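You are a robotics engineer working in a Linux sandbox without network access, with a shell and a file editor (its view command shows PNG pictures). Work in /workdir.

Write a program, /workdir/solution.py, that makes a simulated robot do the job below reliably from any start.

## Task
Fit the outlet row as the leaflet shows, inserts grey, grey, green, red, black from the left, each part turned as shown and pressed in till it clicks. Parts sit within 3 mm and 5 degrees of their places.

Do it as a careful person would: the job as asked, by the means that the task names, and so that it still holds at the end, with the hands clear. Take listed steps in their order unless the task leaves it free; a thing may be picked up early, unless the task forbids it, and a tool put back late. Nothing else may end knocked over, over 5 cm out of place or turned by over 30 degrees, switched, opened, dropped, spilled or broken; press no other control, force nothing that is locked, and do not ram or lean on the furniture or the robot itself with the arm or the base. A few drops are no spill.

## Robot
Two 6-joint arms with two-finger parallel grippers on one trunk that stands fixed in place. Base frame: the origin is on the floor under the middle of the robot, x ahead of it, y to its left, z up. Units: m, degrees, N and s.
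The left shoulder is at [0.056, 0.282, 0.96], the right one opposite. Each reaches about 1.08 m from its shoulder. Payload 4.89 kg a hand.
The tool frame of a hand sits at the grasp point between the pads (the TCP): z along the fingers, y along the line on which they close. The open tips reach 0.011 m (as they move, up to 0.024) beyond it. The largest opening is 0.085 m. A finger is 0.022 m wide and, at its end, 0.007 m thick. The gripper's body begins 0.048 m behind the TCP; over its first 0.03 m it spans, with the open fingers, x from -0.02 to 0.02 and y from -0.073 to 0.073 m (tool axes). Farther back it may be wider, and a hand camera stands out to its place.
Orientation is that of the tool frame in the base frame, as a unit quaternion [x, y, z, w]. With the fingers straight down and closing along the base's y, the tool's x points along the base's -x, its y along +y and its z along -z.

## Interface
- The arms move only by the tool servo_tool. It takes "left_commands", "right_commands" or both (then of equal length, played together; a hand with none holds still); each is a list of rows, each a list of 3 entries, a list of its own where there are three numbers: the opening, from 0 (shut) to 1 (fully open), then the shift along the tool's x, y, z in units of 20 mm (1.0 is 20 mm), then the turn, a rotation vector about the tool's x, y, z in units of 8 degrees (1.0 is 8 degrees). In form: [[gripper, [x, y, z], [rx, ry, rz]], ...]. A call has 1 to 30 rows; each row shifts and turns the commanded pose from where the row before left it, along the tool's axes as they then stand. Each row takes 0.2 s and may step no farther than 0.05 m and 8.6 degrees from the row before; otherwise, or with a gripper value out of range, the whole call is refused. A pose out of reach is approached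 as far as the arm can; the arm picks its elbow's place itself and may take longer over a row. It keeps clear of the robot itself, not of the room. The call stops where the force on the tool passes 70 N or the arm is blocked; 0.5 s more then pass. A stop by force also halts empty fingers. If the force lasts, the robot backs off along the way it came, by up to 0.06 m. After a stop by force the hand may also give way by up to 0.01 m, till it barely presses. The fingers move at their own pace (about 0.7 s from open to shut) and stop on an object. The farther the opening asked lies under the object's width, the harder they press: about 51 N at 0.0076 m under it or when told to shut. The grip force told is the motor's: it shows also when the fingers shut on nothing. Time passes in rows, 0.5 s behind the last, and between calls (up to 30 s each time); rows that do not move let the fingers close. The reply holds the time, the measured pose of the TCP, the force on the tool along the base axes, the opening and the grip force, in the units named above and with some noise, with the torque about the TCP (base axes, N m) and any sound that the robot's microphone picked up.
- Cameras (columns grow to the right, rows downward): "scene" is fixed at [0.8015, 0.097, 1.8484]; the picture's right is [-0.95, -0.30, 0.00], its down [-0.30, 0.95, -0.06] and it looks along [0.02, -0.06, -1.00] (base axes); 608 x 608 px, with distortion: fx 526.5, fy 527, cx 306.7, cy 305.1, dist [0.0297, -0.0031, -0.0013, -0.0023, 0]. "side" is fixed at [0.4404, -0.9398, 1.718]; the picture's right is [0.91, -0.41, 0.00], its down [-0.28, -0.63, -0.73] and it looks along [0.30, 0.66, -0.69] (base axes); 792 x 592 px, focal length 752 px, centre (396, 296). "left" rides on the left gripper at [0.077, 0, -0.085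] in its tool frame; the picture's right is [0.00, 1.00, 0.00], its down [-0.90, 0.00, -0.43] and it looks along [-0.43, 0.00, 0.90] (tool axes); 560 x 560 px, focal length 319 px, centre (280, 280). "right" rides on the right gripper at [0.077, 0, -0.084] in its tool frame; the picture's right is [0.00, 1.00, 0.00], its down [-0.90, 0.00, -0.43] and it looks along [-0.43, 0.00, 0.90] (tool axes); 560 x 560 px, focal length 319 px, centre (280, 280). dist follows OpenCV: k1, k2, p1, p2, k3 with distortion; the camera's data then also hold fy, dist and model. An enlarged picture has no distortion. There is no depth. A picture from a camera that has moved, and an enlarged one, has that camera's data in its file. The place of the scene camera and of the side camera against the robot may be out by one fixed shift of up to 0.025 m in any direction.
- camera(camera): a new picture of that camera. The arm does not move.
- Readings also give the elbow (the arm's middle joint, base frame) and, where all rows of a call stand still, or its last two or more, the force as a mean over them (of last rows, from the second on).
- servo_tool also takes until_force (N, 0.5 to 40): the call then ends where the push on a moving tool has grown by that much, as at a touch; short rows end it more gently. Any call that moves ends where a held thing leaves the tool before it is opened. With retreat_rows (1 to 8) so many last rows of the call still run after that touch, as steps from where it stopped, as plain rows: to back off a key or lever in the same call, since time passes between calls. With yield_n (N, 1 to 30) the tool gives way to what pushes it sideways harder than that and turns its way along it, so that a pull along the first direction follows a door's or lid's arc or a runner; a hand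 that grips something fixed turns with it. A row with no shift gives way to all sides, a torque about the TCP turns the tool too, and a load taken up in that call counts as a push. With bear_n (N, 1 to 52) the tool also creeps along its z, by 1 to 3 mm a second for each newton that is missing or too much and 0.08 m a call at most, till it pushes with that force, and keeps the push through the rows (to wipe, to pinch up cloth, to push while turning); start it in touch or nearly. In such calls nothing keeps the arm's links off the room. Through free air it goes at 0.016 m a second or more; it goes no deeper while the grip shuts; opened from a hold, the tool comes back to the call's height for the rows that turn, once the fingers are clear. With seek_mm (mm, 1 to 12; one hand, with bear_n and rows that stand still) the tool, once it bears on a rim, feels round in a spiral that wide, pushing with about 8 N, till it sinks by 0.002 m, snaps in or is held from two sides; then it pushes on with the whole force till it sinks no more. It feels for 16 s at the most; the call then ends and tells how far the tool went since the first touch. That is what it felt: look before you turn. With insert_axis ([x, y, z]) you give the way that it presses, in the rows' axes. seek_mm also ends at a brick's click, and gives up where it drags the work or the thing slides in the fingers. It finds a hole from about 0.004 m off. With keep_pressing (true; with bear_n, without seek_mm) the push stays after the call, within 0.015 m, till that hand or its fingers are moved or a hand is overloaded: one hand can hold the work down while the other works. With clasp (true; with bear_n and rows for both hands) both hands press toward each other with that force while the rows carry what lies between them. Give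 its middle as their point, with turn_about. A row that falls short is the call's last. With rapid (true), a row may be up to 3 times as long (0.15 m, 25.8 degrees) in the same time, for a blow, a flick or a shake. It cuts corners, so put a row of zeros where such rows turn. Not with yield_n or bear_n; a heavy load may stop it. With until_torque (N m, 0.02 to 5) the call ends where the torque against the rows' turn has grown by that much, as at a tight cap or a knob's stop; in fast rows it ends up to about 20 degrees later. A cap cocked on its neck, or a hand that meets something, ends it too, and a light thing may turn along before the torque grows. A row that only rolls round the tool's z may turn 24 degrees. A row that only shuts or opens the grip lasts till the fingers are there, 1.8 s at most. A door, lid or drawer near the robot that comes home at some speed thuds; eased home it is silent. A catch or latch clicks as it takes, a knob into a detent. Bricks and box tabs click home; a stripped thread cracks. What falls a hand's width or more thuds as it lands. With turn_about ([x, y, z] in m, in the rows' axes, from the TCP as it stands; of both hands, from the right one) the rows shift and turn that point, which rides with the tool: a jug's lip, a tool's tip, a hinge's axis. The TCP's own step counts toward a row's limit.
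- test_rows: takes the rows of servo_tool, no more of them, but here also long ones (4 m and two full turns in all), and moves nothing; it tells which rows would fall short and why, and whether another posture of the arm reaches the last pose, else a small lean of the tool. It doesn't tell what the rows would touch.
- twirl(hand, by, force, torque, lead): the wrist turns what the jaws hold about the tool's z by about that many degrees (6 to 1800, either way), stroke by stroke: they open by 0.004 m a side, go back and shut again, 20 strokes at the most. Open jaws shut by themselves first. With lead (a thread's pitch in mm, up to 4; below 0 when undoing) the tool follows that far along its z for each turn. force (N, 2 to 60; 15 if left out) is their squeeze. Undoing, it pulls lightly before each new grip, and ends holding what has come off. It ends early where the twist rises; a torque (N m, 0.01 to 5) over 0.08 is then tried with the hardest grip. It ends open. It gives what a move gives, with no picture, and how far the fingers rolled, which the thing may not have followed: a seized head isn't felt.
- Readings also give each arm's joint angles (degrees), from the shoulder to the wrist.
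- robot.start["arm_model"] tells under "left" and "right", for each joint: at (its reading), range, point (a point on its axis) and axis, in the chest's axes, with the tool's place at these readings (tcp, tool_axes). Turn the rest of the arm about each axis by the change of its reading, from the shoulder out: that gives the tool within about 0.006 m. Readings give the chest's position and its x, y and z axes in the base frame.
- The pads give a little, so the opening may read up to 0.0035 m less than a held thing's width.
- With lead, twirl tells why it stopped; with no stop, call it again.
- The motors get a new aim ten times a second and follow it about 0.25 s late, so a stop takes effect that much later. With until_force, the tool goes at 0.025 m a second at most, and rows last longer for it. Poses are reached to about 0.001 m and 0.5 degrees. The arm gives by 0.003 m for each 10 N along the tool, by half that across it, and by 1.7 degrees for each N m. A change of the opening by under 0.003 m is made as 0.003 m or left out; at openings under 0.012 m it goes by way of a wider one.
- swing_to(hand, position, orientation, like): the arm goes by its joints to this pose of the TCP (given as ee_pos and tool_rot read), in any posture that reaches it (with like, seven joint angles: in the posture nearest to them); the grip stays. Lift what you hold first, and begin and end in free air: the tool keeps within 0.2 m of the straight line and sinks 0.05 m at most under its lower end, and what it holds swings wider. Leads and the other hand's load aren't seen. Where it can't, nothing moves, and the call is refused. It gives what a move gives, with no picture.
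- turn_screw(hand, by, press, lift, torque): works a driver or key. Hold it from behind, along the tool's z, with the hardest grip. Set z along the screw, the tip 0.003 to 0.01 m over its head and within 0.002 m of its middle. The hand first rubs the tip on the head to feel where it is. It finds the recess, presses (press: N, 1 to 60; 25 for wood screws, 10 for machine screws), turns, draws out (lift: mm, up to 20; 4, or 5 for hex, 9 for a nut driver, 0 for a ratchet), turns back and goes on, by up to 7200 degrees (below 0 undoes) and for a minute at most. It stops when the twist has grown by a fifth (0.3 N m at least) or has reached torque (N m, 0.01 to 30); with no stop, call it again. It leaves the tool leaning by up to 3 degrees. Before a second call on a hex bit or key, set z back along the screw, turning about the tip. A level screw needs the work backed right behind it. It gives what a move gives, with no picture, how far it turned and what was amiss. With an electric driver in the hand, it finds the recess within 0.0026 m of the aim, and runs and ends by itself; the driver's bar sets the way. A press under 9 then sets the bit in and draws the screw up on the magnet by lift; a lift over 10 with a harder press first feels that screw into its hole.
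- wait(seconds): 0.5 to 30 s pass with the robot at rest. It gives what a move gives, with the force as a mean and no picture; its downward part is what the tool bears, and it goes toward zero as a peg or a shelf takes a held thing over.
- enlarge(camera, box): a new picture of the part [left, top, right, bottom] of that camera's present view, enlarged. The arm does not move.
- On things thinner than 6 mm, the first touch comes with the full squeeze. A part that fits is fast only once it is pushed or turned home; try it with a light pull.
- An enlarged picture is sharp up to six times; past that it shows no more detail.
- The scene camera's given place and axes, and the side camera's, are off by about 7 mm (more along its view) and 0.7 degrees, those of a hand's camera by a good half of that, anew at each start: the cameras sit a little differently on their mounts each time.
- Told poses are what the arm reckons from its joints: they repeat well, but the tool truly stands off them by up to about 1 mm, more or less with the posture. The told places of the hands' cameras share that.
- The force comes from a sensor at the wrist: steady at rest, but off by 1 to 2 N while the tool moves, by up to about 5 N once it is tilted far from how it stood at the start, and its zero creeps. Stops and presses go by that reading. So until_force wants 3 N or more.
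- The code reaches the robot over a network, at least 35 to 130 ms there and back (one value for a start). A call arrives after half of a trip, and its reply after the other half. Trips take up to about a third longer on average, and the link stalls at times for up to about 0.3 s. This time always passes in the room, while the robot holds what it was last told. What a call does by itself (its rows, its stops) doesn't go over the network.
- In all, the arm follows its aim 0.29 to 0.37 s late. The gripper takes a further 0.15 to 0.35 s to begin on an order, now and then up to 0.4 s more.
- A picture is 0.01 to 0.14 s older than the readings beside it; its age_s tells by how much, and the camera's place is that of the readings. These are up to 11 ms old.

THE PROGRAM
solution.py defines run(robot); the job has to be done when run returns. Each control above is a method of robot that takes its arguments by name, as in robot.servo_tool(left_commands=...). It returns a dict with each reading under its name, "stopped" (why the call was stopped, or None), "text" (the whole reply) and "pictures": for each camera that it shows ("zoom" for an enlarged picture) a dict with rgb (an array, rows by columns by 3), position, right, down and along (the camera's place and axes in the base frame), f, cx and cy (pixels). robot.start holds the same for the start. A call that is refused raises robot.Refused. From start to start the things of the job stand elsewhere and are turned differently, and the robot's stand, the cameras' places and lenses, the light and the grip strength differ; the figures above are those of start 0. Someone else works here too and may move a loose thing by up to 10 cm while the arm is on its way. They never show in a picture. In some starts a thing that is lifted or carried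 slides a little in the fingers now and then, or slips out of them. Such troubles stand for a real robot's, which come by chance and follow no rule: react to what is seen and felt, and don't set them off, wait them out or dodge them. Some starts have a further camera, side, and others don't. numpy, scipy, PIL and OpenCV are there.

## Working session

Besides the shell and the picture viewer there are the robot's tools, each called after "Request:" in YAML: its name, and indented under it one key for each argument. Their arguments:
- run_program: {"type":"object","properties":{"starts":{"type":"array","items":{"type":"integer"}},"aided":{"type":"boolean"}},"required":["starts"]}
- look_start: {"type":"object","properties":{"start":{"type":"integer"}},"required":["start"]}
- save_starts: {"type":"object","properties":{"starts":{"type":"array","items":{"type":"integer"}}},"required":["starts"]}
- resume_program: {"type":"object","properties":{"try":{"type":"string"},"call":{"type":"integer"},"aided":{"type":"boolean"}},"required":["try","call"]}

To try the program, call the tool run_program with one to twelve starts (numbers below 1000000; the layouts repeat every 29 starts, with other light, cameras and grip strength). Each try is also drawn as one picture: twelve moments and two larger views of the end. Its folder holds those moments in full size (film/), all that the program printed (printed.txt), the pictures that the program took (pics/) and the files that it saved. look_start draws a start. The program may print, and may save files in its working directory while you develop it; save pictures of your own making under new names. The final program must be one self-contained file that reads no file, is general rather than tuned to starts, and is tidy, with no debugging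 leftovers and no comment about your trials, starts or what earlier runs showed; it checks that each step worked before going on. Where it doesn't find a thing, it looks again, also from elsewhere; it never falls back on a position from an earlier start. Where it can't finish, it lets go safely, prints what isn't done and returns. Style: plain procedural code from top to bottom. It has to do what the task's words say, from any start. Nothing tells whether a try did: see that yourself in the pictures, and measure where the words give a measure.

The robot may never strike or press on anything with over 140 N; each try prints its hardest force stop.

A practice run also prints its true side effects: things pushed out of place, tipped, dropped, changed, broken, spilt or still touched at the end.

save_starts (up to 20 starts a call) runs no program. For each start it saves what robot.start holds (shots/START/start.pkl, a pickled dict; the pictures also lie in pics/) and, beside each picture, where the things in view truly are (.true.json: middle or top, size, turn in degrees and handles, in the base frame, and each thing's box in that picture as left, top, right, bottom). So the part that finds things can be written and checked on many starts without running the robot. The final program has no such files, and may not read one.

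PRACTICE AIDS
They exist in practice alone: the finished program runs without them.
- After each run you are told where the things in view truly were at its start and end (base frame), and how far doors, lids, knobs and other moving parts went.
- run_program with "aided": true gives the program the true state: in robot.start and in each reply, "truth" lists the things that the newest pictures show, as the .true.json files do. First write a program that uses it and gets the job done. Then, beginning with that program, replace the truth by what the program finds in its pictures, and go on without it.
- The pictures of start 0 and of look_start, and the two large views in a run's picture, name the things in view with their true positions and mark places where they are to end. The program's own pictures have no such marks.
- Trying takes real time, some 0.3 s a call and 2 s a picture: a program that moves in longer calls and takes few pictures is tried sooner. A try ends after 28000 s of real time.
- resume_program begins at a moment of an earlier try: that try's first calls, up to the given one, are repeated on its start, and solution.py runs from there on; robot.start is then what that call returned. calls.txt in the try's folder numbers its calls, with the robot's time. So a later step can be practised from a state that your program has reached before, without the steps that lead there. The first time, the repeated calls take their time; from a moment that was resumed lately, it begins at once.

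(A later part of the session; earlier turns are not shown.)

Request:
run_program:
  starts: [4,7,9]
  aided: true

```text
start 4: the program ran to its end; ended at 791 s after 346 calls; force stops 0; side effects: none; picture: runs/035_start4/film.png
truly, at the start (base frame, m): flush box middle [0.929, 0.268, 0.762], turned -84.0 degrees; flush box middle [0.705, 0.151, 0.762], turned -99.0 degrees; flush box middle [0.69, -0.003, 0.762], turned -93.0 degrees; flush box middle [0.677, -0.112, 0.762], turned -105.0 degrees; flush box middle [0.946, -0.245, 0.762], turned -71.0 degrees; power insert middle [0.68, 0.261, 0.758], turned -14.0 degrees; power insert middle [0.816, 0.419, 0.758], turned -98.0 degrees; charger insert middle [0.809, 0.289, 0.758], turned -82.0 degrees; aerial insert middle [0.93, 0.383, 0.761], turned 29.0 degrees; data insert middle [0.687, 0.372, 0.758], turned -105.0 degrees; network jack middle [0.711, -0.178, 0.748], turned -93.0 degrees; network jack middle [0.743, -0.251, 0.748], turned -104.0 degrees; five-way frame middle [0.943, 0.002, 0.746], turned -89.0 degrees; power cover middle [0.661, -0.29, 0.747], turned -91.0 degrees; power cover middle [0.841, -0.287, 0.747], turned -11.0 degrees; charger cover middle [0.748, -0.317, 0.747], turned -89.0 degrees
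truly, at the end (base frame, m): flush box middle [0.929, 0.268, 0.762], turned -84.0 degrees; flush box middle [0.705, 0.151, 0.762], turned -99.0 degrees; flush box middle [0.691, 0.004, 0.762], turned 90.0 degrees; flush box middle [0.677, -0.112, 0.762], turned -105.0 degrees; flush box middle [0.946, -0.245, 0.762], turned -71.0 degrees; power insert middle [0.68, 0.261, 0.758], turned -14.0 degrees; power insert middle [0.816, 0.419, 0.758], turned -98.0 degrees; charger insert middle [0.821, 0.315, 0.759], turned -180.0 degrees; aerial insert middle [0.93, 0.383, 0.761], turned 29.0 degrees; data insert middle [0.687, 0.372, 0.758], turned -105.0 degrees; network jack middle [0.699, -0.217, 0.748], turned -90.0 degrees; network jack middle [0.743, -0.251, 0.748], turned -104.0 degrees; five-way frame middle [0.943, 0.002, 0.746], turned -89.0 degrees; power cover middle [0.661, -0.29, 0.747], turned -91.0 degrees; power cover middle [0.841, -0.287, 0.747], turned -11.0 degrees; charger cover middle [0.719, -0.391, 0.747], turned 0.0 degrees

start 7: the program ran to its end; ended at 874 s after 370 calls; force stops 0; side effects: none; picture: runs/035_start7/film.png
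truly, at the start (base frame, m): flush box middle [0.929, 0.284, 0.762], turned -94.0 degrees; flush box middle [0.68, 0.085, 0.762], turned -92.0 degrees; flush box middle [0.696, -0.004, 0.762], turned -86.0 degrees; flush box middle [0.686, -0.104, 0.762], turned -75.0 degrees; flush box middle [1.017, -0.263, 0.762], turned -116.0 degrees; power insert middle [0.713, 0.207, 0.758], turned -9.0 degrees; power insert middle [0.818, 0.431, 0.758], turned -101.0 degrees; charger insert middle [0.815, 0.288, 0.758], turned -101.0 degrees; aerial insert middle [0.966, 0.396, 0.761], turned 9.0 degrees; data insert middle [0.695, 0.395, 0.758], turned -88.0 degrees; network jack middle [0.729, -0.187, 0.748], turned -98.0 degrees; network jack middle [0.658, -0.205, 0.748], turned -64.0 degrees; five-way frame middle [0.951, -0.008, 0.746], turned -91.0 degrees; power cover middle [0.671, -0.42, 0.747], turned -95.0 degrees; power cover middle [0.842, -0.301, 0.747], turned 4.0 degrees; charger cover middle [0.681, -0.287, 0.747], turned -62.0 degrees
truly, at the end (base frame, m): flush box middle [0.929, 0.284, 0.762], turned -94.0 degrees; flush box middle [0.68, 0.085, 0.762], turned -92.0 degrees; flush box middle [0.696, -0.004, 0.762], turned -86.0 degrees; flush box middle [0.686, -0.104, 0.762], turned -75.0 degrees; flush box middle [1.017, -0.263, 0.762], turned -116.0 degrees; power insert middle [0.713, 0.207, 0.758], turned -9.0 degrees; power insert middle [0.791, 0.432, 0.758], turned -90.0 degrees; charger insert middle [0.815, 0.288, 0.758], turned -101.0 degrees; aerial insert middle [0.966, 0.396, 0.761], turned 9.0 degrees; data insert middle [0.695, 0.395, 0.758], turned -88.0 degrees; network jack middle [0.729, -0.187, 0.748], turned -98.0 degrees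; network jack middle [0.76, -0.352, 0.748], turned 180.0 degrees; five-way frame middle [0.951, -0.008, 0.746], turned -91.0 degrees; power cover middle [0.671, -0.42, 0.747], turned -95.0 degrees; power cover middle [0.842, -0.301, 0.747], turned 4.0 degrees; charger cover middle [0.681, -0.287, 0.747], turned -62.0 degrees

start 9: the program ran to its end; ended at 847 s after 364 calls; force stops 0; side effects: none; picture: runs/035_start9/film.png
truly, at the start (base frame, m): flush box middle [0.954, 0.255, 0.762], turned -73.0 degrees; flush box middle [0.697, 0.13, 0.762], turned -73.0 degrees; flush box middle [0.698, 0.026, 0.762], turned -88.0 degrees; flush box middle [0.699, -0.081, 0.762], turned -86.0 degrees; flush box middle [0.949, -0.25, 0.762], turned -116.0 degrees; power insert middle [0.73, 0.265, 0.758], turned 7.0 degrees; power insert middle [0.788, 0.37, 0.758], turned -90.0 degrees; charger insert middle [0.841, 0.279, 0.758], turned -87.0 degrees; aerial insert middle [0.982, 0.386, 0.761], turned 23.0 degrees; data insert middle [0.664, 0.406, 0.758], turned -87.0 degrees; network jack middle [0.712, -0.177, 0.748], turned -61.0 degrees; network jack middle [0.727, -0.245, 0.748], turned -74.0 degrees; five-way frame middle [0.953, -0.001, 0.746], turned -91.0 degrees; power cover middle [0.698, -0.41, 0.747], turned -95.0 degrees; power cover middle [0.789, -0.274, 0.747], turned -22.0 degrees; charger cover middle [0.671, -0.301, 0.747], turned -88.0 degrees
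truly, at the end (base frame, m): flush box middle [0.954, 0.255, 0.762], turned -73.0 degrees; flush box middle [0.697, 0.13, 0.762], turned -73.0 degrees; flush box middle [0.698, 0.026, 0.762], turned -88.0 degrees; flush box middle [0.689, -0.092, 0.762], turned -90.0 degrees; flush box middle [0.949, -0.25, 0.762], turned -116.0 degrees; power insert middle [0.747, 0.269, 0.759], turned -90.0 degrees; power insert middle [0.788, 0.37, 0.758], turned -90.0 degrees; charger insert middle [0.841, 0.279, 0.758], turned -87.0 degrees; aerial insert middle [0.982, 0.386, 0.761], turned 23.0 degrees; data insert middle [0.664, 0.406, 0.758], turned -87.0 degrees; network jack middle [0.712, -0.177, 0.748], turned -61.0 degrees; network jack middle [0.672, -0.221, 0.748], turned -79.0 degrees; five-way frame middle [0.953, -0.001, 0.746], turned -91.0 degrees; power cover middle [0.698, -0.41, 0.747], turned -95.0 degrees; power cover middle [0.789, -0.274, 0.747], turned -22.0 degrees; charger cover middle [0.68, -0.317, 0.747], turned -180.0 degrees
```

```bash
cd /workdir; for s in 4 7 9; do echo "== $s"; grep -v -E "SNAP|views from|blob|gripped|inspect|set down" runs/035_start$s/dbg.txt | sed 's/np.float64//g' | cut -c1-220 | head -70; done; wc -l src/*.py dev/*.py
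```

```text
== 4
  leaflet left 230 1.54 1.07
  leaflet right 205 2.93 1.05
===== ('cover', 'green') [747.6 -316.6 739.9] yaw -89.5
  roll right 0 -> 90 [730.3 -316.7 763.8] yaw 0.5 tilt [-40.5 -0.4] -> [719.3 -406.9 784.6] yaw -90.2 tilt [-0.1 -40.5]
  placed cover ('[719.6 -389.2 767.1]', 90, (739.5))
  placed cover ('[719.9 -389.2 767.2]', 90, (739.7))
  TRUE charger cover [0.719, -0.389, 0.767] 180.0 90 [0.74, 0.795]
  roll right 90 -> 150 [719.9 -383.4 777.3] yaw 89.6 tilt [0.1 28.8] -> [719.4 -383.9 769.4] yaw -90.2 tilt [0.1 28.6]
  placed cover ('[720.0 -385.4 746.4]', 180, (739.6))
  placed cover ('[720.1 -385.3 746.3]', 180, (739.3))
  TRUE charger cover [0.719, -0.389, 0.759] 0.0 150 [0.74, 0.779]
  roll right 180 -> 90 [720.0 -402.5 764.4] yaw -89.7 tilt [-0.2 -40.3] -> [719.4 -372.3 784.6] yaw -90.2 tilt [0.1 40.5]
  placed cover ('[719.9 -389.3 767.2]', 90, (739.6))
  placed cover ('[720.0 -389.3 767.0]', 90, (739.5))
  TRUE charger cover [0.719, -0.389, 0.767] 0.0 90 [0.74, 0.795]
  roll right 90 -> 30 [719.9 -395.0 777.3] yaw -90.4 tilt [-0.3 -28.6] -> [719.4 -383.9 769.3] yaw -90.2 tilt [0.1 28.6]
  placed cover ('[719.6 -390.5 746.2]', 0, (739.3))
  placed cover ('[719.7 -390.4 746.1]', 0, (739.3))
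  TRUE charger cover [0.719, -0.391, 0.747] 0.0 0 [0.74, 0.753]
RESULT True
===== ('insert', 'green') [809.1 288.6 739.9] yaw -82.6
  roll left 0 -> 85 [808.4 294.4 772.4] yaw 97.4 tilt [-5.2 40.2] -> [767.3 315.6 780.6] yaw -0.3 tilt [-36.8 0.2]
  placed insert ('[821.0 315.6 758.2]', 1, (739.5))
  placed insert ('[821.0 315.5 758.3]', 0, (739.8))
  TRUE charger insert [0.821, 0.315, 0.759] -180.0 0 [0.74, 0.777]
RESULT True
===== ('box', None) [689.2 -2.4 739.9] yaw -93.1
  roll right 0 -> 90 [689.5 3.3 788.6] yaw 86.9 tilt [2.2 40.5] -> [663.8 0.5 780.1] yaw -0.2 tilt [-40.5 0.1]
  placed box ('[692.2 0.0 772.4]', 85, (739.6))
  placed box ('[692.1 -0.1 772.6]', 85, (739.6))
  TRUE flush box [0.692, 0.0, 0.773] 179.0 85 [0.736, 0.809]
  roll right 85 -> 15 [666.5 0.1 781.2] yaw -0.7 tilt [-33.1 0.1] -> [690.5 1.2 795.4] yaw -90.2 tilt [-0.1 -32.9]
  placed box ('[691.0 3.9 761.7]', 1, (739.4))
  placed box ('[691.2 3.9 761.7]', 0, (739.6))
  TRUE flush box [0.691, 0.004, 0.762] 90.0 0 [0.74, 0.784]
RESULT True
===== ('jack', None) [709.9 -178.1 739.9] yaw -93.3
  roll right 0 -> 90 [708.6 -201.2 766.7] yaw -93.3 tilt [-2.3 -40.4] -> [681.2 -209.5 770.6] yaw -0.2 tilt [-40.5 0.1]
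  placed jack ('[700.2 -209.0 746.8]', 91, (739.1))
  placed jack ('[700.1 -209.1 746.9]', 89, (739.3))
  TRUE network jack [0.7, -0.209, 0.747] 0.0 90 [0.74, 0.755]
  roll right 89 -> 30 [691.3 -209.0 768.1] yaw -0.2 tilt [-27.6 0.1] -> [699.8 -222.7 768.3] yaw -90.2 tilt [-0.1 -28.6]
  placed jack ('[699.6 -216.4 747.6]', 1, (739.3))
  placed jack ('[699.7 -216.4 747.9]', 1, (739.8))
  TRUE network jack [0.699, -0.217, 0.748] -90.0 0 [0.74, 0.757]
RESULT True
== 7
  leaflet left 250 1.64 1.07
  leaflet right 180 3.01 1.09
===== ('insert', 'grey') [817.7 432.4 739.1] yaw -101.3
  roll left 0 -> 90 [818.8 438.1 771.6] yaw -101.3 tilt [7.9 39.7] -> [790.5 376.7 779.3] yaw -90.1 tilt [-0.1 -40.5]
  placed insert ('[790.6 432.6 757.8]', 0, (739.3))
  placed insert ('[790.6 432.5 757.8]', 0, (739.3))
  TRUE power insert [0.791, 0.432, 0.758] -90.0 0 [0.74, 0.777]
RESULT True
===== ('box', None) [695.6 -3.2 739.1] yaw 3.6
TROUBLE 96 46 the box has tipped over and cannot be got at
TROUBLE 96 46 the box has tipped over and cannot be got at
TROUBLE 96 46 the box has tipped over and cannot be got at
TROUBLE 96 46 the box has tipped over and cannot be got at
===== ('jack', None) [658.0 -206.0 739.7] yaw -64.4
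  roll right 0 -> 90 [641.2 -214.0 766.5] yaw 25.6 tilt [-36.5 -17.5] -> [769.4 -274.9 766.8] yaw -90.1 tilt [-0.1 -40.5]
  placed jack ('[769.1 -256.1 748.5]', 89, (739.7))
  placed jack ('[769.1 -256.6 747.9]', 89, (739.3))
  TRUE network jack [0.769, -0.255, 0.748] -180.0 90 [0.74, 0.757]
  roll right 89 -> 150 [769.0 -247.0 767.9] yaw 89.9 tilt [-0.3 29.6] -> [769.3 -333.2 769.1] yaw -90.1 tilt [0.1 28.6]
  placed jack ('[769.1 -341.2 747.9]', 179, (739.6))
  placed jack ('[768.9 -341.2 747.9]', 179, (739.7))
  TRUE network jack [0.769, -0.34, 0.748] 0.0 180 [0.74, 0.756]
  roll right 179 -> 90 [769.0 -359.9 765.7] yaw -90.3 tilt [0.3 -40.8] -> [729.3 -342.5 766.8] yaw -90.1 tilt [0.1 40.5]
TROUBLE 162 64 the fingers did not close on the jack
  placed jack ('[748.4 -417.7 748.5]', 179, (740.2))
  placed jack ('[748.5 -417.9 747.7]', 180, (739.6))
  TRUE network jack [0.749, -0.417, 0.748] -1.0 180 [0.74, 0.756]
  roll right 180 -> 90 [748.9 -399.3 765.8] yaw 89.4 tilt [0.9 40.4] -> [729.3 -342.5 766.8] yaw -90.1 tilt [0.1 40.5]
  placed jack ('[729.7 -359.7 747.6]', 90, (738.9))
  placed jack ('[729.6 -360.0 748.0]', 90, (739.5))
  TRUE network jack [0.73, -0.359, 0.748] 180.0 90 [0.74, 0.757]
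  roll right 90 -> 30 [729.5 -369.1 768.0] yaw -90.9 tilt [-0.3 -28.3] -> [759.3 -348.2 768.5] yaw -90.1 tilt [0.1 28.6]
  placed jack ('[759.0 -353.4 748.1]', 2, (739.8))
  placed jack ('[759.3 -353.4 748.1]', 0, (740.0))
  TRUE network jack [0.76, -0.352, 0.748] 180.0 0 [0.74, 0.757]
RESULT True
===== ('cover', 'black') [816.5 -427.8 739.6] yaw 5.9
  roll right 0 -> 90 [814.7 -410.6 763.5] yaw 95.9 tilt [-4.2 40.3] -> [819.2 -374.1 784.4] yaw -90.1 tilt [0.1 40.5]
  placed cover ('[819.1 -391.9 767.1]', 90, (739.6))
  placed cover ('[819.1 -391.9 767.1]', 90, (739.6))
  roll right 90 -> 150 [819.0 -397.7 776.4] yaw -90.1 tilt [-0.2 -28.6] -> [819.2 -385.6 769.2] yaw -90.1 tilt [0.1 28.6]
  placed cover ('[819.3 -383.9 746.2]', 180, (739.2))
  placed cover ('[819.4 -384.1 746.5]', 179, (739.5))
  roll right 179 -> 90 [819.1 -401.3 763.5] yaw -90.5 tilt [-0.7 -40.2] -> [819.2 -374.0 784.4] yaw -90.1 tilt [0.1 40.5]
  placed cover ('[818.3 -390.4 767.4]', 90, (739.9))
  placed cover ('[818.3 -390.5 767.1]', 90, (739.6))
  roll right 90 -> 30 [818.2 -396.2 776.6] yaw -90.1 tilt [-0.4 -28.4] -> [819.2 -385.6 769.1] yaw -90.1 tilt [0.1 28.6]
  placed cover ('[818.7 -391.2 746.5]', 1, (739.2))
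  placed cover ('[818.8 -391.2 746.5]', 0, (739.6))
RESULT True
== 9
  leaflet left 205 1.59 1.06
  leaflet right 230 1.69 1.04
===== ('cover', 'green') [671.7 -300.8 740.9] yaw -88.4
  roll right 0 -> 90 [689.1 -300.3 764.9] yaw 1.6 tilt [40.5 1.1] -> [680.0 -297.8 785.6] yaw -90.1 tilt [0.0 40.5]
  placed cover ('[680.5 -314.7 768.3]', 90, (740.8))
  placed cover ('[680.4 -314.8 768.0]', 90, (740.5))
  TRUE charger cover [0.68, -0.314, 0.767] -180.0 90 [0.74, 0.795]
  roll right 90 -> 150 [680.4 -320.6 777.3] yaw -89.8 tilt [-0.1 -28.6] -> [680.0 -309.3 770.4] yaw -90.1 tilt [0.0 28.6]
  placed cover ('[681.3 -310.3 747.5]', 180, (740.5))
  placed cover ('[681.3 -310.6 747.3]', 179, (740.2))
  TRUE charger cover [0.681, -0.31, 0.747] -180.0 180 [0.74, 0.753]
  roll right 179 -> 90 [681.2 -327.7 764.4] yaw -89.9 tilt [-0.2 -40.1] -> [680.0 -297.7 785.6] yaw -90.1 tilt [0.0 40.5]
  placed cover ('[680.6 -314.2 768.3]', 90, (740.8))
  placed cover ('[680.6 -314.2 768.2]', 90, (740.7))
  TRUE charger cover [0.68, -0.314, 0.767] 180.0 90 [0.74, 0.795]
  roll right 90 -> 30 [680.6 -319.9 777.2] yaw -90.4 tilt [-0.3 -28.5] -> [680.0 -309.3 770.3] yaw -90.1 tilt [0.0 28.6]
  placed cover ('[680.6 -316.7 747.5]', 0, (740.7))
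  placed cover ('[680.7 -316.7 747.1]', 0, (740.2))
  TRUE charger cover [0.68, -0.317, 0.747] -180.0 0 [0.74, 0.753]
RESULT True
===== ('box', None) [698.1 -81.3 739.8] yaw 4.2
  roll right 0 -> 90 [697.6 -75.6 788.6] yaw 94.2 tilt [-3.0 40.4] -> [663.5 -90.0 781.1] yaw -0.1 tilt [-40.5 0.0]
  placed box ('[690.6 -90.2 774.0]', 86, (741.0))
  placed box ('[690.6 -90.4 773.8]', 85, (740.9))
  TRUE flush box [0.69, -0.09, 0.773] -180.0 85 [0.736, 0.809]
  roll right 85 -> 165 [706.7 -90.3 779.3] yaw -0.0 tilt [36.5 0.1] -> [686.7 -90.0 788.1] yaw -0.1 tilt [-36.8 0.0]
  placed box ('[694.6 -89.8 763.0]', 179, (740.3))
  placed box ('[694.3 -89.9 762.6]', 180, (740.5))
  TRUE flush box [0.69, -0.09, 0.77] 0.0 165 [0.74, 0.8]
  roll right 180 -> 90 [687.5 -89.9 778.7] yaw 0.1 tilt [-40.6 -0.1] -> [690.2 -106.8 782.2] yaw -90.1 tilt [-0.0 -40.5]
  placed box ('[690.9 -91.0 774.0]', 85, (740.8))
  placed box ('[691.0 -91.0 773.6]', 85, (740.7))
  TRUE flush box [0.691, -0.091, 0.773] 90.0 85 [0.736, 0.809]
  roll right 85 -> 15 [691.2 -65.4 781.0] yaw 89.3 tilt [0.2 33.2] -> [690.2 -90.8 796.4] yaw -90.1 tilt [0.0 32.9]
  placed box ('[689.7 -91.9 763.0]', 0, (740.8))
  placed box ('[689.9 -92.1 762.8]', 0, (740.7))
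  TRUE flush box [0.689, -0.092, 0.762] -90.0 0 [0.74, 0.784]
RESULT True
===== ('insert', 'grey') [729.8 263.9 739.9] yaw 6.6
  roll left 0 -> 90 [729.1 269.7 772.4] yaw 96.6 tilt [-4.7 40.2] -> [685.9 269.2 780.1] yaw -0.2 tilt [-40.5 0.1]
  placed insert ('[746.6 268.2 758.2]', 0, (739.7))
  placed insert ('[746.6 268.2 758.2]', 0, (739.8))
  TRUE power insert [0.747, 0.269, 0.759] -90.0 0 [0.74, 0.777]
RESULT True
===== ('jack', None) [727.0 -245.3 740.9] yaw -74.4
  roll right 0 -> 90 [732.8 -266.2 766.2] yaw -74.4 tilt [10.9 -39.0] -> [702.8 -240.1 770.1] yaw -0.1 tilt [-40.5 0.0]
TROUBLE 346 120 the fingers did not close on the jack
  roll right 0 -> 90 [732.8 -266.2 766.2] yaw -74.4 tilt [10.9 -39.0] -> [702.8 -240.1 770.1] yaw -0.1 tilt [-40.5 0.0]
TROUBLE 351 120 the fingers did not close on the jack
  roll right 0 -> 90 [732.8 -266.2 766.2] yaw -74.4 tilt [10.9 -39.0] -> [702.8 -240.1 770.1] yaw -0.1 tilt [-40.5 0.0]
TROUBLE 356 120 the fingers did not close on the jack
  roll right 0 -> 90 [732.8 -266.2 766.2] yaw -74.4 tilt [10.9 -39.0] -> [702.8 -240.1 770.1] yaw -0.1 tilt [-40.5 0.0]
TROUBLE 361 120 the fingers did not close on the jack
   225 src/a_model.py
   157 src/b_motion.py
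   171 src/c_vision.py
   400 src/d_find.py
   385 src/e_handle.py
   197 src/f_fit.py
    52 dev/ba.py
    41 dev/ba2.py
    29 dev/drops.py
    28 dev/e1.py
    23 dev/e10.py
    32 dev/e11.py
    31 dev/e12.py
    13 dev/e13.py
    40 dev/e14.py
    47 dev/e15.py
     9 dev/e16.py
    43 dev/e2.py
    21 dev/e3.py
    16 dev/e4.py
    14 dev/e5.py
    39 dev/e6.py
    32 dev/e7.py
    20 dev/e8.py
    31 dev/e9.py
     9 dev/ed.py
    36 dev/geo.py
    57 dev/hooks.py
    20 dev/kin.py
    11 dev/last.py
    47 dev/lib0.py
    53 dev/m_drop.py
    42 dev/m_tumble.py
    24 dev/main.py
    40 dev/off.py
    11 dev/pics.py
    30 dev/plans.py
    30 dev/replay.py
    11 dev/showlog.py
    13 dev/stat.py
    16 dev/tumble.py
  2546 total
```

```bash
cd /workdir; cat build.sh; cat dev/main.py; cat dev/hooks.py; cat src/a_model.py
```

```text
#!/bin/bash
# build.sh dev/eN.py [snapfile]
cd /workdir
cat src/*.py dev/hooks.py > solution.py
if [ -n "$2" ]; then python - "$2" >> solution.py <<'P'
import sys,base64,zlib,re
print("STATE=(%s,%r)"%(re.search(r'snap(\d+)',sys.argv[1]).group(1),base64.b64encode(zlib.compress(open(sys.argv[1],'rb').read())).decode()))
P
else echo "STATE=None" >> solution.py; fi
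cat $1 >> solution.py
python -m pyflakes solution.py 2>/dev/null | grep -v -E "redefinition|imported but" ; python -c "import ast;ast.parse(open('solution.py').read())"
def run(robot):
    robot=Counting(robot); VERB[0]=False
    try:
        if STATE: restore(robot)
        else:
            begin(robot); TAG[0]='prep'; prepare()
            dbg('missing',dict(missing()),*[fmt(cell['panel'][h]) for h in SIDE])
        fails=0
        while cell['to_do'] and fails<8 and len(cell['fitted'])<STOP:
            step=cell['to_do'][0]; snap(str(step)); TAG[0]=str(step)
            try:
                fit_next(); fails=0
            except Trouble as t:
                fails+=4 if 'not found again' in str(t) else 1; dbg('TROUBLE',CALLS[0],len(LOG),t)
                for _ in range(3):
                    try: back_off(); break
                    except Trouble as t: dbg('TROUBLE2',t)
        for h in SIDE: travel(h,park_pose(h))
        dbg('END',len(cell['fitted']),'fitted'); print(len(cell['fitted']),'fitted')
    except Trouble as t:
        dbg('FATAL',t)
    finally:
        save()
STOP=99

# ======== development hooks
import pickle, copy
DBG=open('dbg.txt','w')
def dbg(*a):
    print(*a,file=DBG,flush=True)
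LOG=[]; TAG=['']
_view_of=view_of
def view_of(picture,hand):
    LOG.append(dict(tag=TAG[0],cam=hand,pic=picture,read={k:v for k,v in cell['reply'].items() if k not in('pictures','truth')},mount=cell['mount'][hand].copy()))
    return _view_of(picture,hand)
_servo=servo
VERB=[True]
def servo(hand,poses,**o):
    try:
        return _servo(hand,poses,**o)
    finally:
        r=cell['reply'];m,ro=offset(poses[-1],tool(hand));A=poses[-1][:3,:3]
        extra=[l[:260] for l in r['text'].split('\n') if not l.startswith(('left_','right_','chest','time_s','left joints','right joints'))]
        extra=[l for l in extra if not l.startswith('heard: snap')]
        extra=[('TOUCH' if 'as was asked' in l and 'heard' not in l else l) for l in extra]
        if VERB[0] or [e for e in extra if e!='TOUCH']: dbg(f"   {CALLS[0]} {r['time_s']:.0f}s {hand[0]}",vec(tool(hand)[:3,3]),*(('e',vec(A@m),vec(A@ro)) if not o else ()),'F',vec(r[hand+'_ft_force']),'w',round(opening(hand),1),round(r[hand+'_gripper_force']),*(o.items() if o else ()),*extra)
def vec(v,n=1): return '['+' '.join(f'{a:.{n}f}' for a in v)+']'
def save():
    pickle.dump(LOG,open('log.pkl','wb'))
def fmt(p): return f"{vec(p[:3,3])} yaw {heading(p):.1f}"+(f" tilt {vec(np.degrees(p[:2,2]))}" if p[2,2]<.99999 else '')

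def note(*a): dbg(' ',*a)
def true_of(part,things=None):
    T=things or TRUTH[0]
    c=[t for t in T if part['kind'] in t['name']]
    if not c: return ''
    t=min(c,key=lambda t:np.hypot(t['centre'][0]*1000-part['pose'][0,3],t['centre'][1]*1000-part['pose'][1,3]))
    return f"{t['name']} d {np.round(part['pose'][:2,3]-np.multiply(t['centre'][:2],1000),1)} dyaw {(heading(part['pose'])-t['yaw']+180)%360-180:.1f}"
TRUTH=[[]]
import base64,zlib
CALLS=[0]
class Counting:
    def __init__(s,r): s._r=r; s.start=r.start; s.Refused=r.Refused
    def __getattr__(s,n):
        f=getattr(s._r,n)
        def g(*a,**k):
            x=f(*a,**k); CALLS[0]+=1
            if x.get('truth'):
                t=x['truth']; TRUTH[0]=t['things'] if isinstance(t,dict) else t
            return x
        return g
def snap(name=''):
    d={k:v for k,v in cell.items() if k not in('robot','reply','start')}
    st=dict(cell['start']); st['pictures']={h:{**st['pictures'][h],'rgb':np.zeros((560,1,1),np.uint8)} for h in SIDE}; st.pop('truth',None)
    d['start']=st; d['reply']={k:v for k,v in cell['reply'].items() if k not in('pictures','truth')}
    pickle.dump(d,open(f'snap{CALLS[0]}.pkl','wb')); dbg('SNAP',CALLS[0],name)
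def restore(robot):
    cell.clear(); cell.update(pickle.loads(zlib.decompress(base64.b64decode(STATE[1])))); cell['robot']=robot; CALLS[0]=STATE[0]
def show_truth(name,near=None):
    for t in TRUTH[0]:
        if name in t['name'] and (near is None or np.hypot(t['centre'][0]*1000-near[0,3],t['centre'][1]*1000-near[1,3])<40): dbg('  TRUE',t['name'],t['centre'],t['yaw'],t['tilt'],t['foot_top_z'])
"""Fit the outlet row as the leaflet shows: boxes, inserts, jacks, frame, covers.

Lengths are in mm and angles in degrees; poses are 4 x 4 matrices in the base frame.
A part's origin is the middle of its underside and its x runs along the finished row.
"""
import itertools
import re
from collections import Counter

import cv2
import numpy as np
from numpy.linalg import inv, norm
from scipy.optimize import least_squares
from scipy.spatial.transform import Rotation


# ---------------------------------------------------------------- poses

def shift(x=0.0, y=0.0, z=0.0):
    pose = np.eye(4)
    pose[:3, 3] = x, y, z
    return pose


def twist(move, rotation):
    pose = shift(*move)
    pose[:3, :3] = Rotation.from_rotvec(rotation, degrees=True).as_matrix()
    return pose


def turn(x=0.0, y=0.0, z=0.0):
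    return twist((0, 0, 0), (x, y, z))


def placed(pose, points):
    return np.asarray(points, float) @ pose[:3, :3].T + pose[:3, 3]


def offset(start, end):
    """Shift and rotation vector from one pose to another, in the first one's axes."""
    step = inv(start) @ end
    return step[:3, 3], Rotation.from_matrix(step[:3, :3]).as_rotvec(degrees=True)


def heading(pose):
    return np.degrees(np.arctan2(pose[1, 0], pose[0, 0]))


def slant(pose):
    return np.degrees(np.arccos(np.clip(pose[2, 2], -1, 1)))


def apart(a, b):
    return norm(a[:2, 3] - b[:2, 3])


def block(xs, ys, zs):
    return np.array(list(itertools.product(xs, ys, zs)), float)


# ---------------------------------------------------------------- the parts
# An edge sample is x, y, z, the outward normal's x and y, a tone and a wall. The tone is 1 where
# the outside is the brighter, -1 where it is the darker and 0 where it may be either. A wall is
# the height of the face below the edge (below 0 in a hole): where it shows, its foot is the outline.

def rectangle(width, depth, z, tone, x=0.0, y=0.0):
    samples = []
    for nx, ny in ((1, 0), (0, 1), (-1, 0), (0, -1)):
        side = depth if nx else width
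        for s in np.linspace(-0.42, 0.42, int(np.clip(side / 4, 3, 40))) * side:
            samples.append([x + nx * width / 2 - ny * s, y + ny * depth / 2 + nx * s, z, nx, ny, tone, 0])
    return np.array(samples)


def circle(diameter, z, tone, x=0.0, y=0.0):
    angles = np.linspace(0, 2 * np.pi, 12 if diameter < 20 else 24, endpoint=False)
    return np.array([[x + np.cos(a) * diameter / 2, y + np.sin(a) * diameter / 2, z,
                      np.cos(a), np.sin(a), tone, 0] for a in angles])


def uprights(width, depth, low, high):
    """The edges that run up a block's corners; they have no outward normal."""
    heights = np.linspace(low, high, max(3, int((high - low) / 4)) + 2)[1:-1]
    return np.pad(block((-width / 2, width / 2), (-depth / 2, depth / 2), heights), ((0, 0), (0, 4)))


def tangents(edges):
    return np.c_[-edges[:, 4], edges[:, 3], ~edges[:, 3:5].any(1)]


def both(shape, *size, x=0.0, y=0.0):
    return np.vstack([shape(*size, x, y), shape(*size, -x, -y)])


def moved(edges, x=0.0, z=0.0):
    return edges + [x, 0, z, 0, 0, 0, 0]


def walled(edges, wall):
    return edges + [0, 0, 0, 0, 0, 0, wall]


SLOT_X = [-142.0, -71.0, 0.0, 71.0, 142.0]
POCKET_X = [-10.5, 10.5]
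ROW = ["grey", "grey", "green", "red", "black"]
PANEL_TOP = 51.7
STEPS = ([("box", None, SLOT_X[slot]) for slot in (2, 1, 3, 0, 4)]
         + [("insert", colour, x) for colour, x in zip(ROW, SLOT_X)]
         + [("jack", None, SLOT_X[4] + x) for x in POCKET_X]
         + [("frame", None, 0.0)]
         + [("cover", colour, x) for colour, x in zip(ROW, SLOT_X)])
# The panel's top plate, as strips (x, y, width, depth) round its five openings.
STRIPS = ([(x, 0, 31, 110) for x in (-189.5, 189.5)] + [(x + 35.5, 0, 7, 110) for x in SLOT_X[:-1]]
          + [(0, y, 410, 23) for y in (-43.5, 43.5)])

BOARD = np.vstack([rectangle(409.8, 110.1, PANEL_TOP, -1),
                   both(circle, 7.5, PANEL_TOP, 1, x=195, y=45),
                   both(circle, 7.5, PANEL_TOP, 1, x=195, y=-45)])
OPENING = rectangle(63.9, 63.9, PANEL_TOP, 1)

SIZE = {"panel": (410, 110, PANEL_TOP), "box": (69.3, 69.3, 44), "insert": (69, 69, 36.6),
        "jack": (15, 17, 16.2), "frame": (367, 83, 12.4), "cover": (55, 55, 13.3)}
OUTLINE = {
    "panel": np.vstack([BOARD] + [moved(OPENING, x) for x in SLOT_X]),
    "box": np.vstack([rectangle(68.9, 68.9, 44, 0), rectangle(57.2, 57.2, 44, 0)]),
    "insert": np.vstack([rectangle(68.9, 68.9, 27.7, 0), rectangle(55.5, 55.5, 27.7, 1),
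                         both(rectangle, 14, 3, 27.7, 1, y=31), both(rectangle, 3, 14, 27.7, 1, x=31)]),
    "jack": np.vstack([rectangle(15, 17, 16.2, 0), rectangle(11.7, 9.1, 16.2, 1)]),
    "frame": np.vstack([rectangle(366.6, 82.3, 12.4, 0)] + [rectangle(56.2, 56.2, 12.4, 0, x) for x in SLOT_X]),
    "cover": walled(rectangle(54.8, 54.8, 13.3, -1), 13.3)}
# What tells a part's top from its other sides, tells the inserts and their covers apart and shows how they are turned.
MARKS = {
    "box": {None: rectangle(68.9, 68.9, 44, 0)},
    "jack": {None: rectangle(11.7, 9.1, 16.2, 1)},
    "frame": {None: rectangle(366.6, 82.3, 12.4, 0)},
    "insert": {"grey": both(circle, 6, 30.3, 1, x=9.5),
               "green": both(rectangle, 11.6, 4.4, 37, 1, y=9),
               "red": both(circle, 6.7, 41.8, 1, x=12.5),
               "black": both(rectangle, 15.4, 17.4, 36.4, 0, x=10.5)},
    "cover": {"grey": np.vstack([both(circle, 5.9, 2.2, 1, x=9.5), walled(circle(36, 13.3, 1), -5.5)]),
              "green": walled(both(rectangle, 14.8, 7.9, 13.3, 1, y=9), -1.7),
              "red": walled(both(circle, 14, 13.3, 1, x=12.5), -5.5),
              "black": walled(both(rectangle, 17, 19, 13.3, 1, x=10.5), -5.5)}}
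# For parts that lie any way up: the blocks (width, depth, bottom, top) they are made of, and their edges all round.
SOLIDS = {"box": [(57, 57, 0, 4), (63, 63, 4, 42), (69, 69, 42, 44)],
          "insert": [(44, 44, 0, 5), (49.6, 49.6, 5, 25.7), (69, 69, 25.7, 27.7), (44.5, 44.5, 27.7, 36.6)],
          "jack": [(12.7, 14.7, 0, 2), (15, 17, 2, 16.2)],
          "frame": [(366.6, 82.3, 0, 12.4)], "cover": [(54.8, 54.8, 0, 13.3)]}
HOLLOW = rectangle(47, 47, 0, 1)
UNDERSIDE = {
    "box": [rectangle(57, 57, 0, 0), rectangle(63, 63, 4, 0), uprights(63, 63, 4, 42), rectangle(69, 69, 42, 0)],
    "insert": [rectangle(44, 44, 0, 0), rectangle(49.6, 49.6, 5, 0), uprights(49.6, 49.6, 5, 25.7),
               rectangle(69, 69, 25.7, 0), rectangle(44.5, 44.5, 36.6, 0)],
    "jack": [rectangle(12.7, 14.7, 0, 0), rectangle(15, 17, 2, 0), uprights(15, 17, 2, 16.2)],
    "frame": [moved(OUTLINE["frame"], z=-12.4)],
    "cover": [rectangle(54.8, 54.8, 0, 0), uprights(54.8, 54.8, 0, 13.3), HOLLOW]}
WIRE = {kind: np.vstack([OUTLINE[kind], *UNDERSIDE[kind]]) * (1, 1, 1, 1, 1, 0, 0) for kind in SOLIDS}


def facing(kind, eyes):
    """Which of its edge samples a part does not itself hide, for each eye given in the part's frame."""
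    points = WIRE[kind][:, :3]
    rays, free = eyes[..., None, :] - points + 1e-6, True
    for width, depth, low, high in SOLIDS[kind]:
        walls = [(corner - points) / rays for corner in np.add([(-width / 2, -depth / 2, low), (width / 2, depth / 2, high)], [[0.5], [-0.5]])]
        free &= np.maximum(np.minimum(*walls).max(-1), 0) > np.maximum(*walls).min(-1)
    return free


def middle_of(kind, pose):
    return placed(pose, (0, 0, SIZE[kind][2] / 2))


def tipped(part):
    return slant(part["pose"]) > 35 and part["kind"] != "frame"


def lowest(kind, pose):
    """The height of a part's lowest corner."""
    return min(placed(pose, block((-width / 2, width / 2), (-depth / 2, depth / 2), (low, high)))[:, 2].min()
               for width, depth, low, high in SOLIDS[kind])


def edges_of(part):
    kind, colour = part["kind"], part["colour"]
    return np.vstack([OUTLINE[kind], MARKS[kind][colour]]) if colour else OUTLINE[kind]


def corners_of(part):
    width, depth, height = SIZE[part["kind"]]
    return placed(part["pose"], block((-width / 2, width / 2), (-depth / 2, depth / 2), (0, height)))


# ---------------------------------------------------------------- the hands

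SIDE = {"left": 1, "right": -1}
OTHER = {"left": "right", "right": "left"}
DOWN = turn(y=180)
FULL_OPENING = 85.0
LENS = np.array([77.0, 0.0, -85.0])
LENS_AXIS = np.array([-0.43, 0.0, 0.903])


def tip(opening):
    """How far the fingertips reach beyond the TCP."""
    return np.interp(opening, (0, 22, 45, 55, 69, 80, 85), (24.3, 24.4, 22.3, 20.5, 17.2, 13.3, 11.0))


def hand_blocks(opening):
    """Convex pieces of the fingers and the palm, as corner points in the tool frame."""
    inner, end = opening / 2, tip(opening)
    pieces = [block((-20, 20), (-38, 38), (-80, -53))]
    for side in (1, -1):
        knuckle = block((-14, 14), (side * (inner + 3), side * (inner + 31)), (end - 58, end - 46))
        pieces += [block((-11, 11), (side * inner, side * (inner + 8)), (end - 38, end)),
                   np.vstack([knuckle, block((-11, 11), (side * inner, side * (inner + 8)), (end - 11,))]),
                   np.vstack([knuckle, block((-20, 20), (side * 10, side * 68), (-80,))])]
    return pieces


def hand_points(opening):
    """Points all over the hand, its camera and wrist included, in the tool frame."""
    pieces = hand_blocks(opening) + [block((62, 92), (-20, 20), (-105, -78)), block((-65, 40), (-38, 38), (-110, -80)),
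                                     block((-42, 42), (-42, 42), (-285, -110))]
    return np.vstack([np.linspace(a, b, 9) for piece in pieces for a, b in itertools.combinations(piece, 2)])
```

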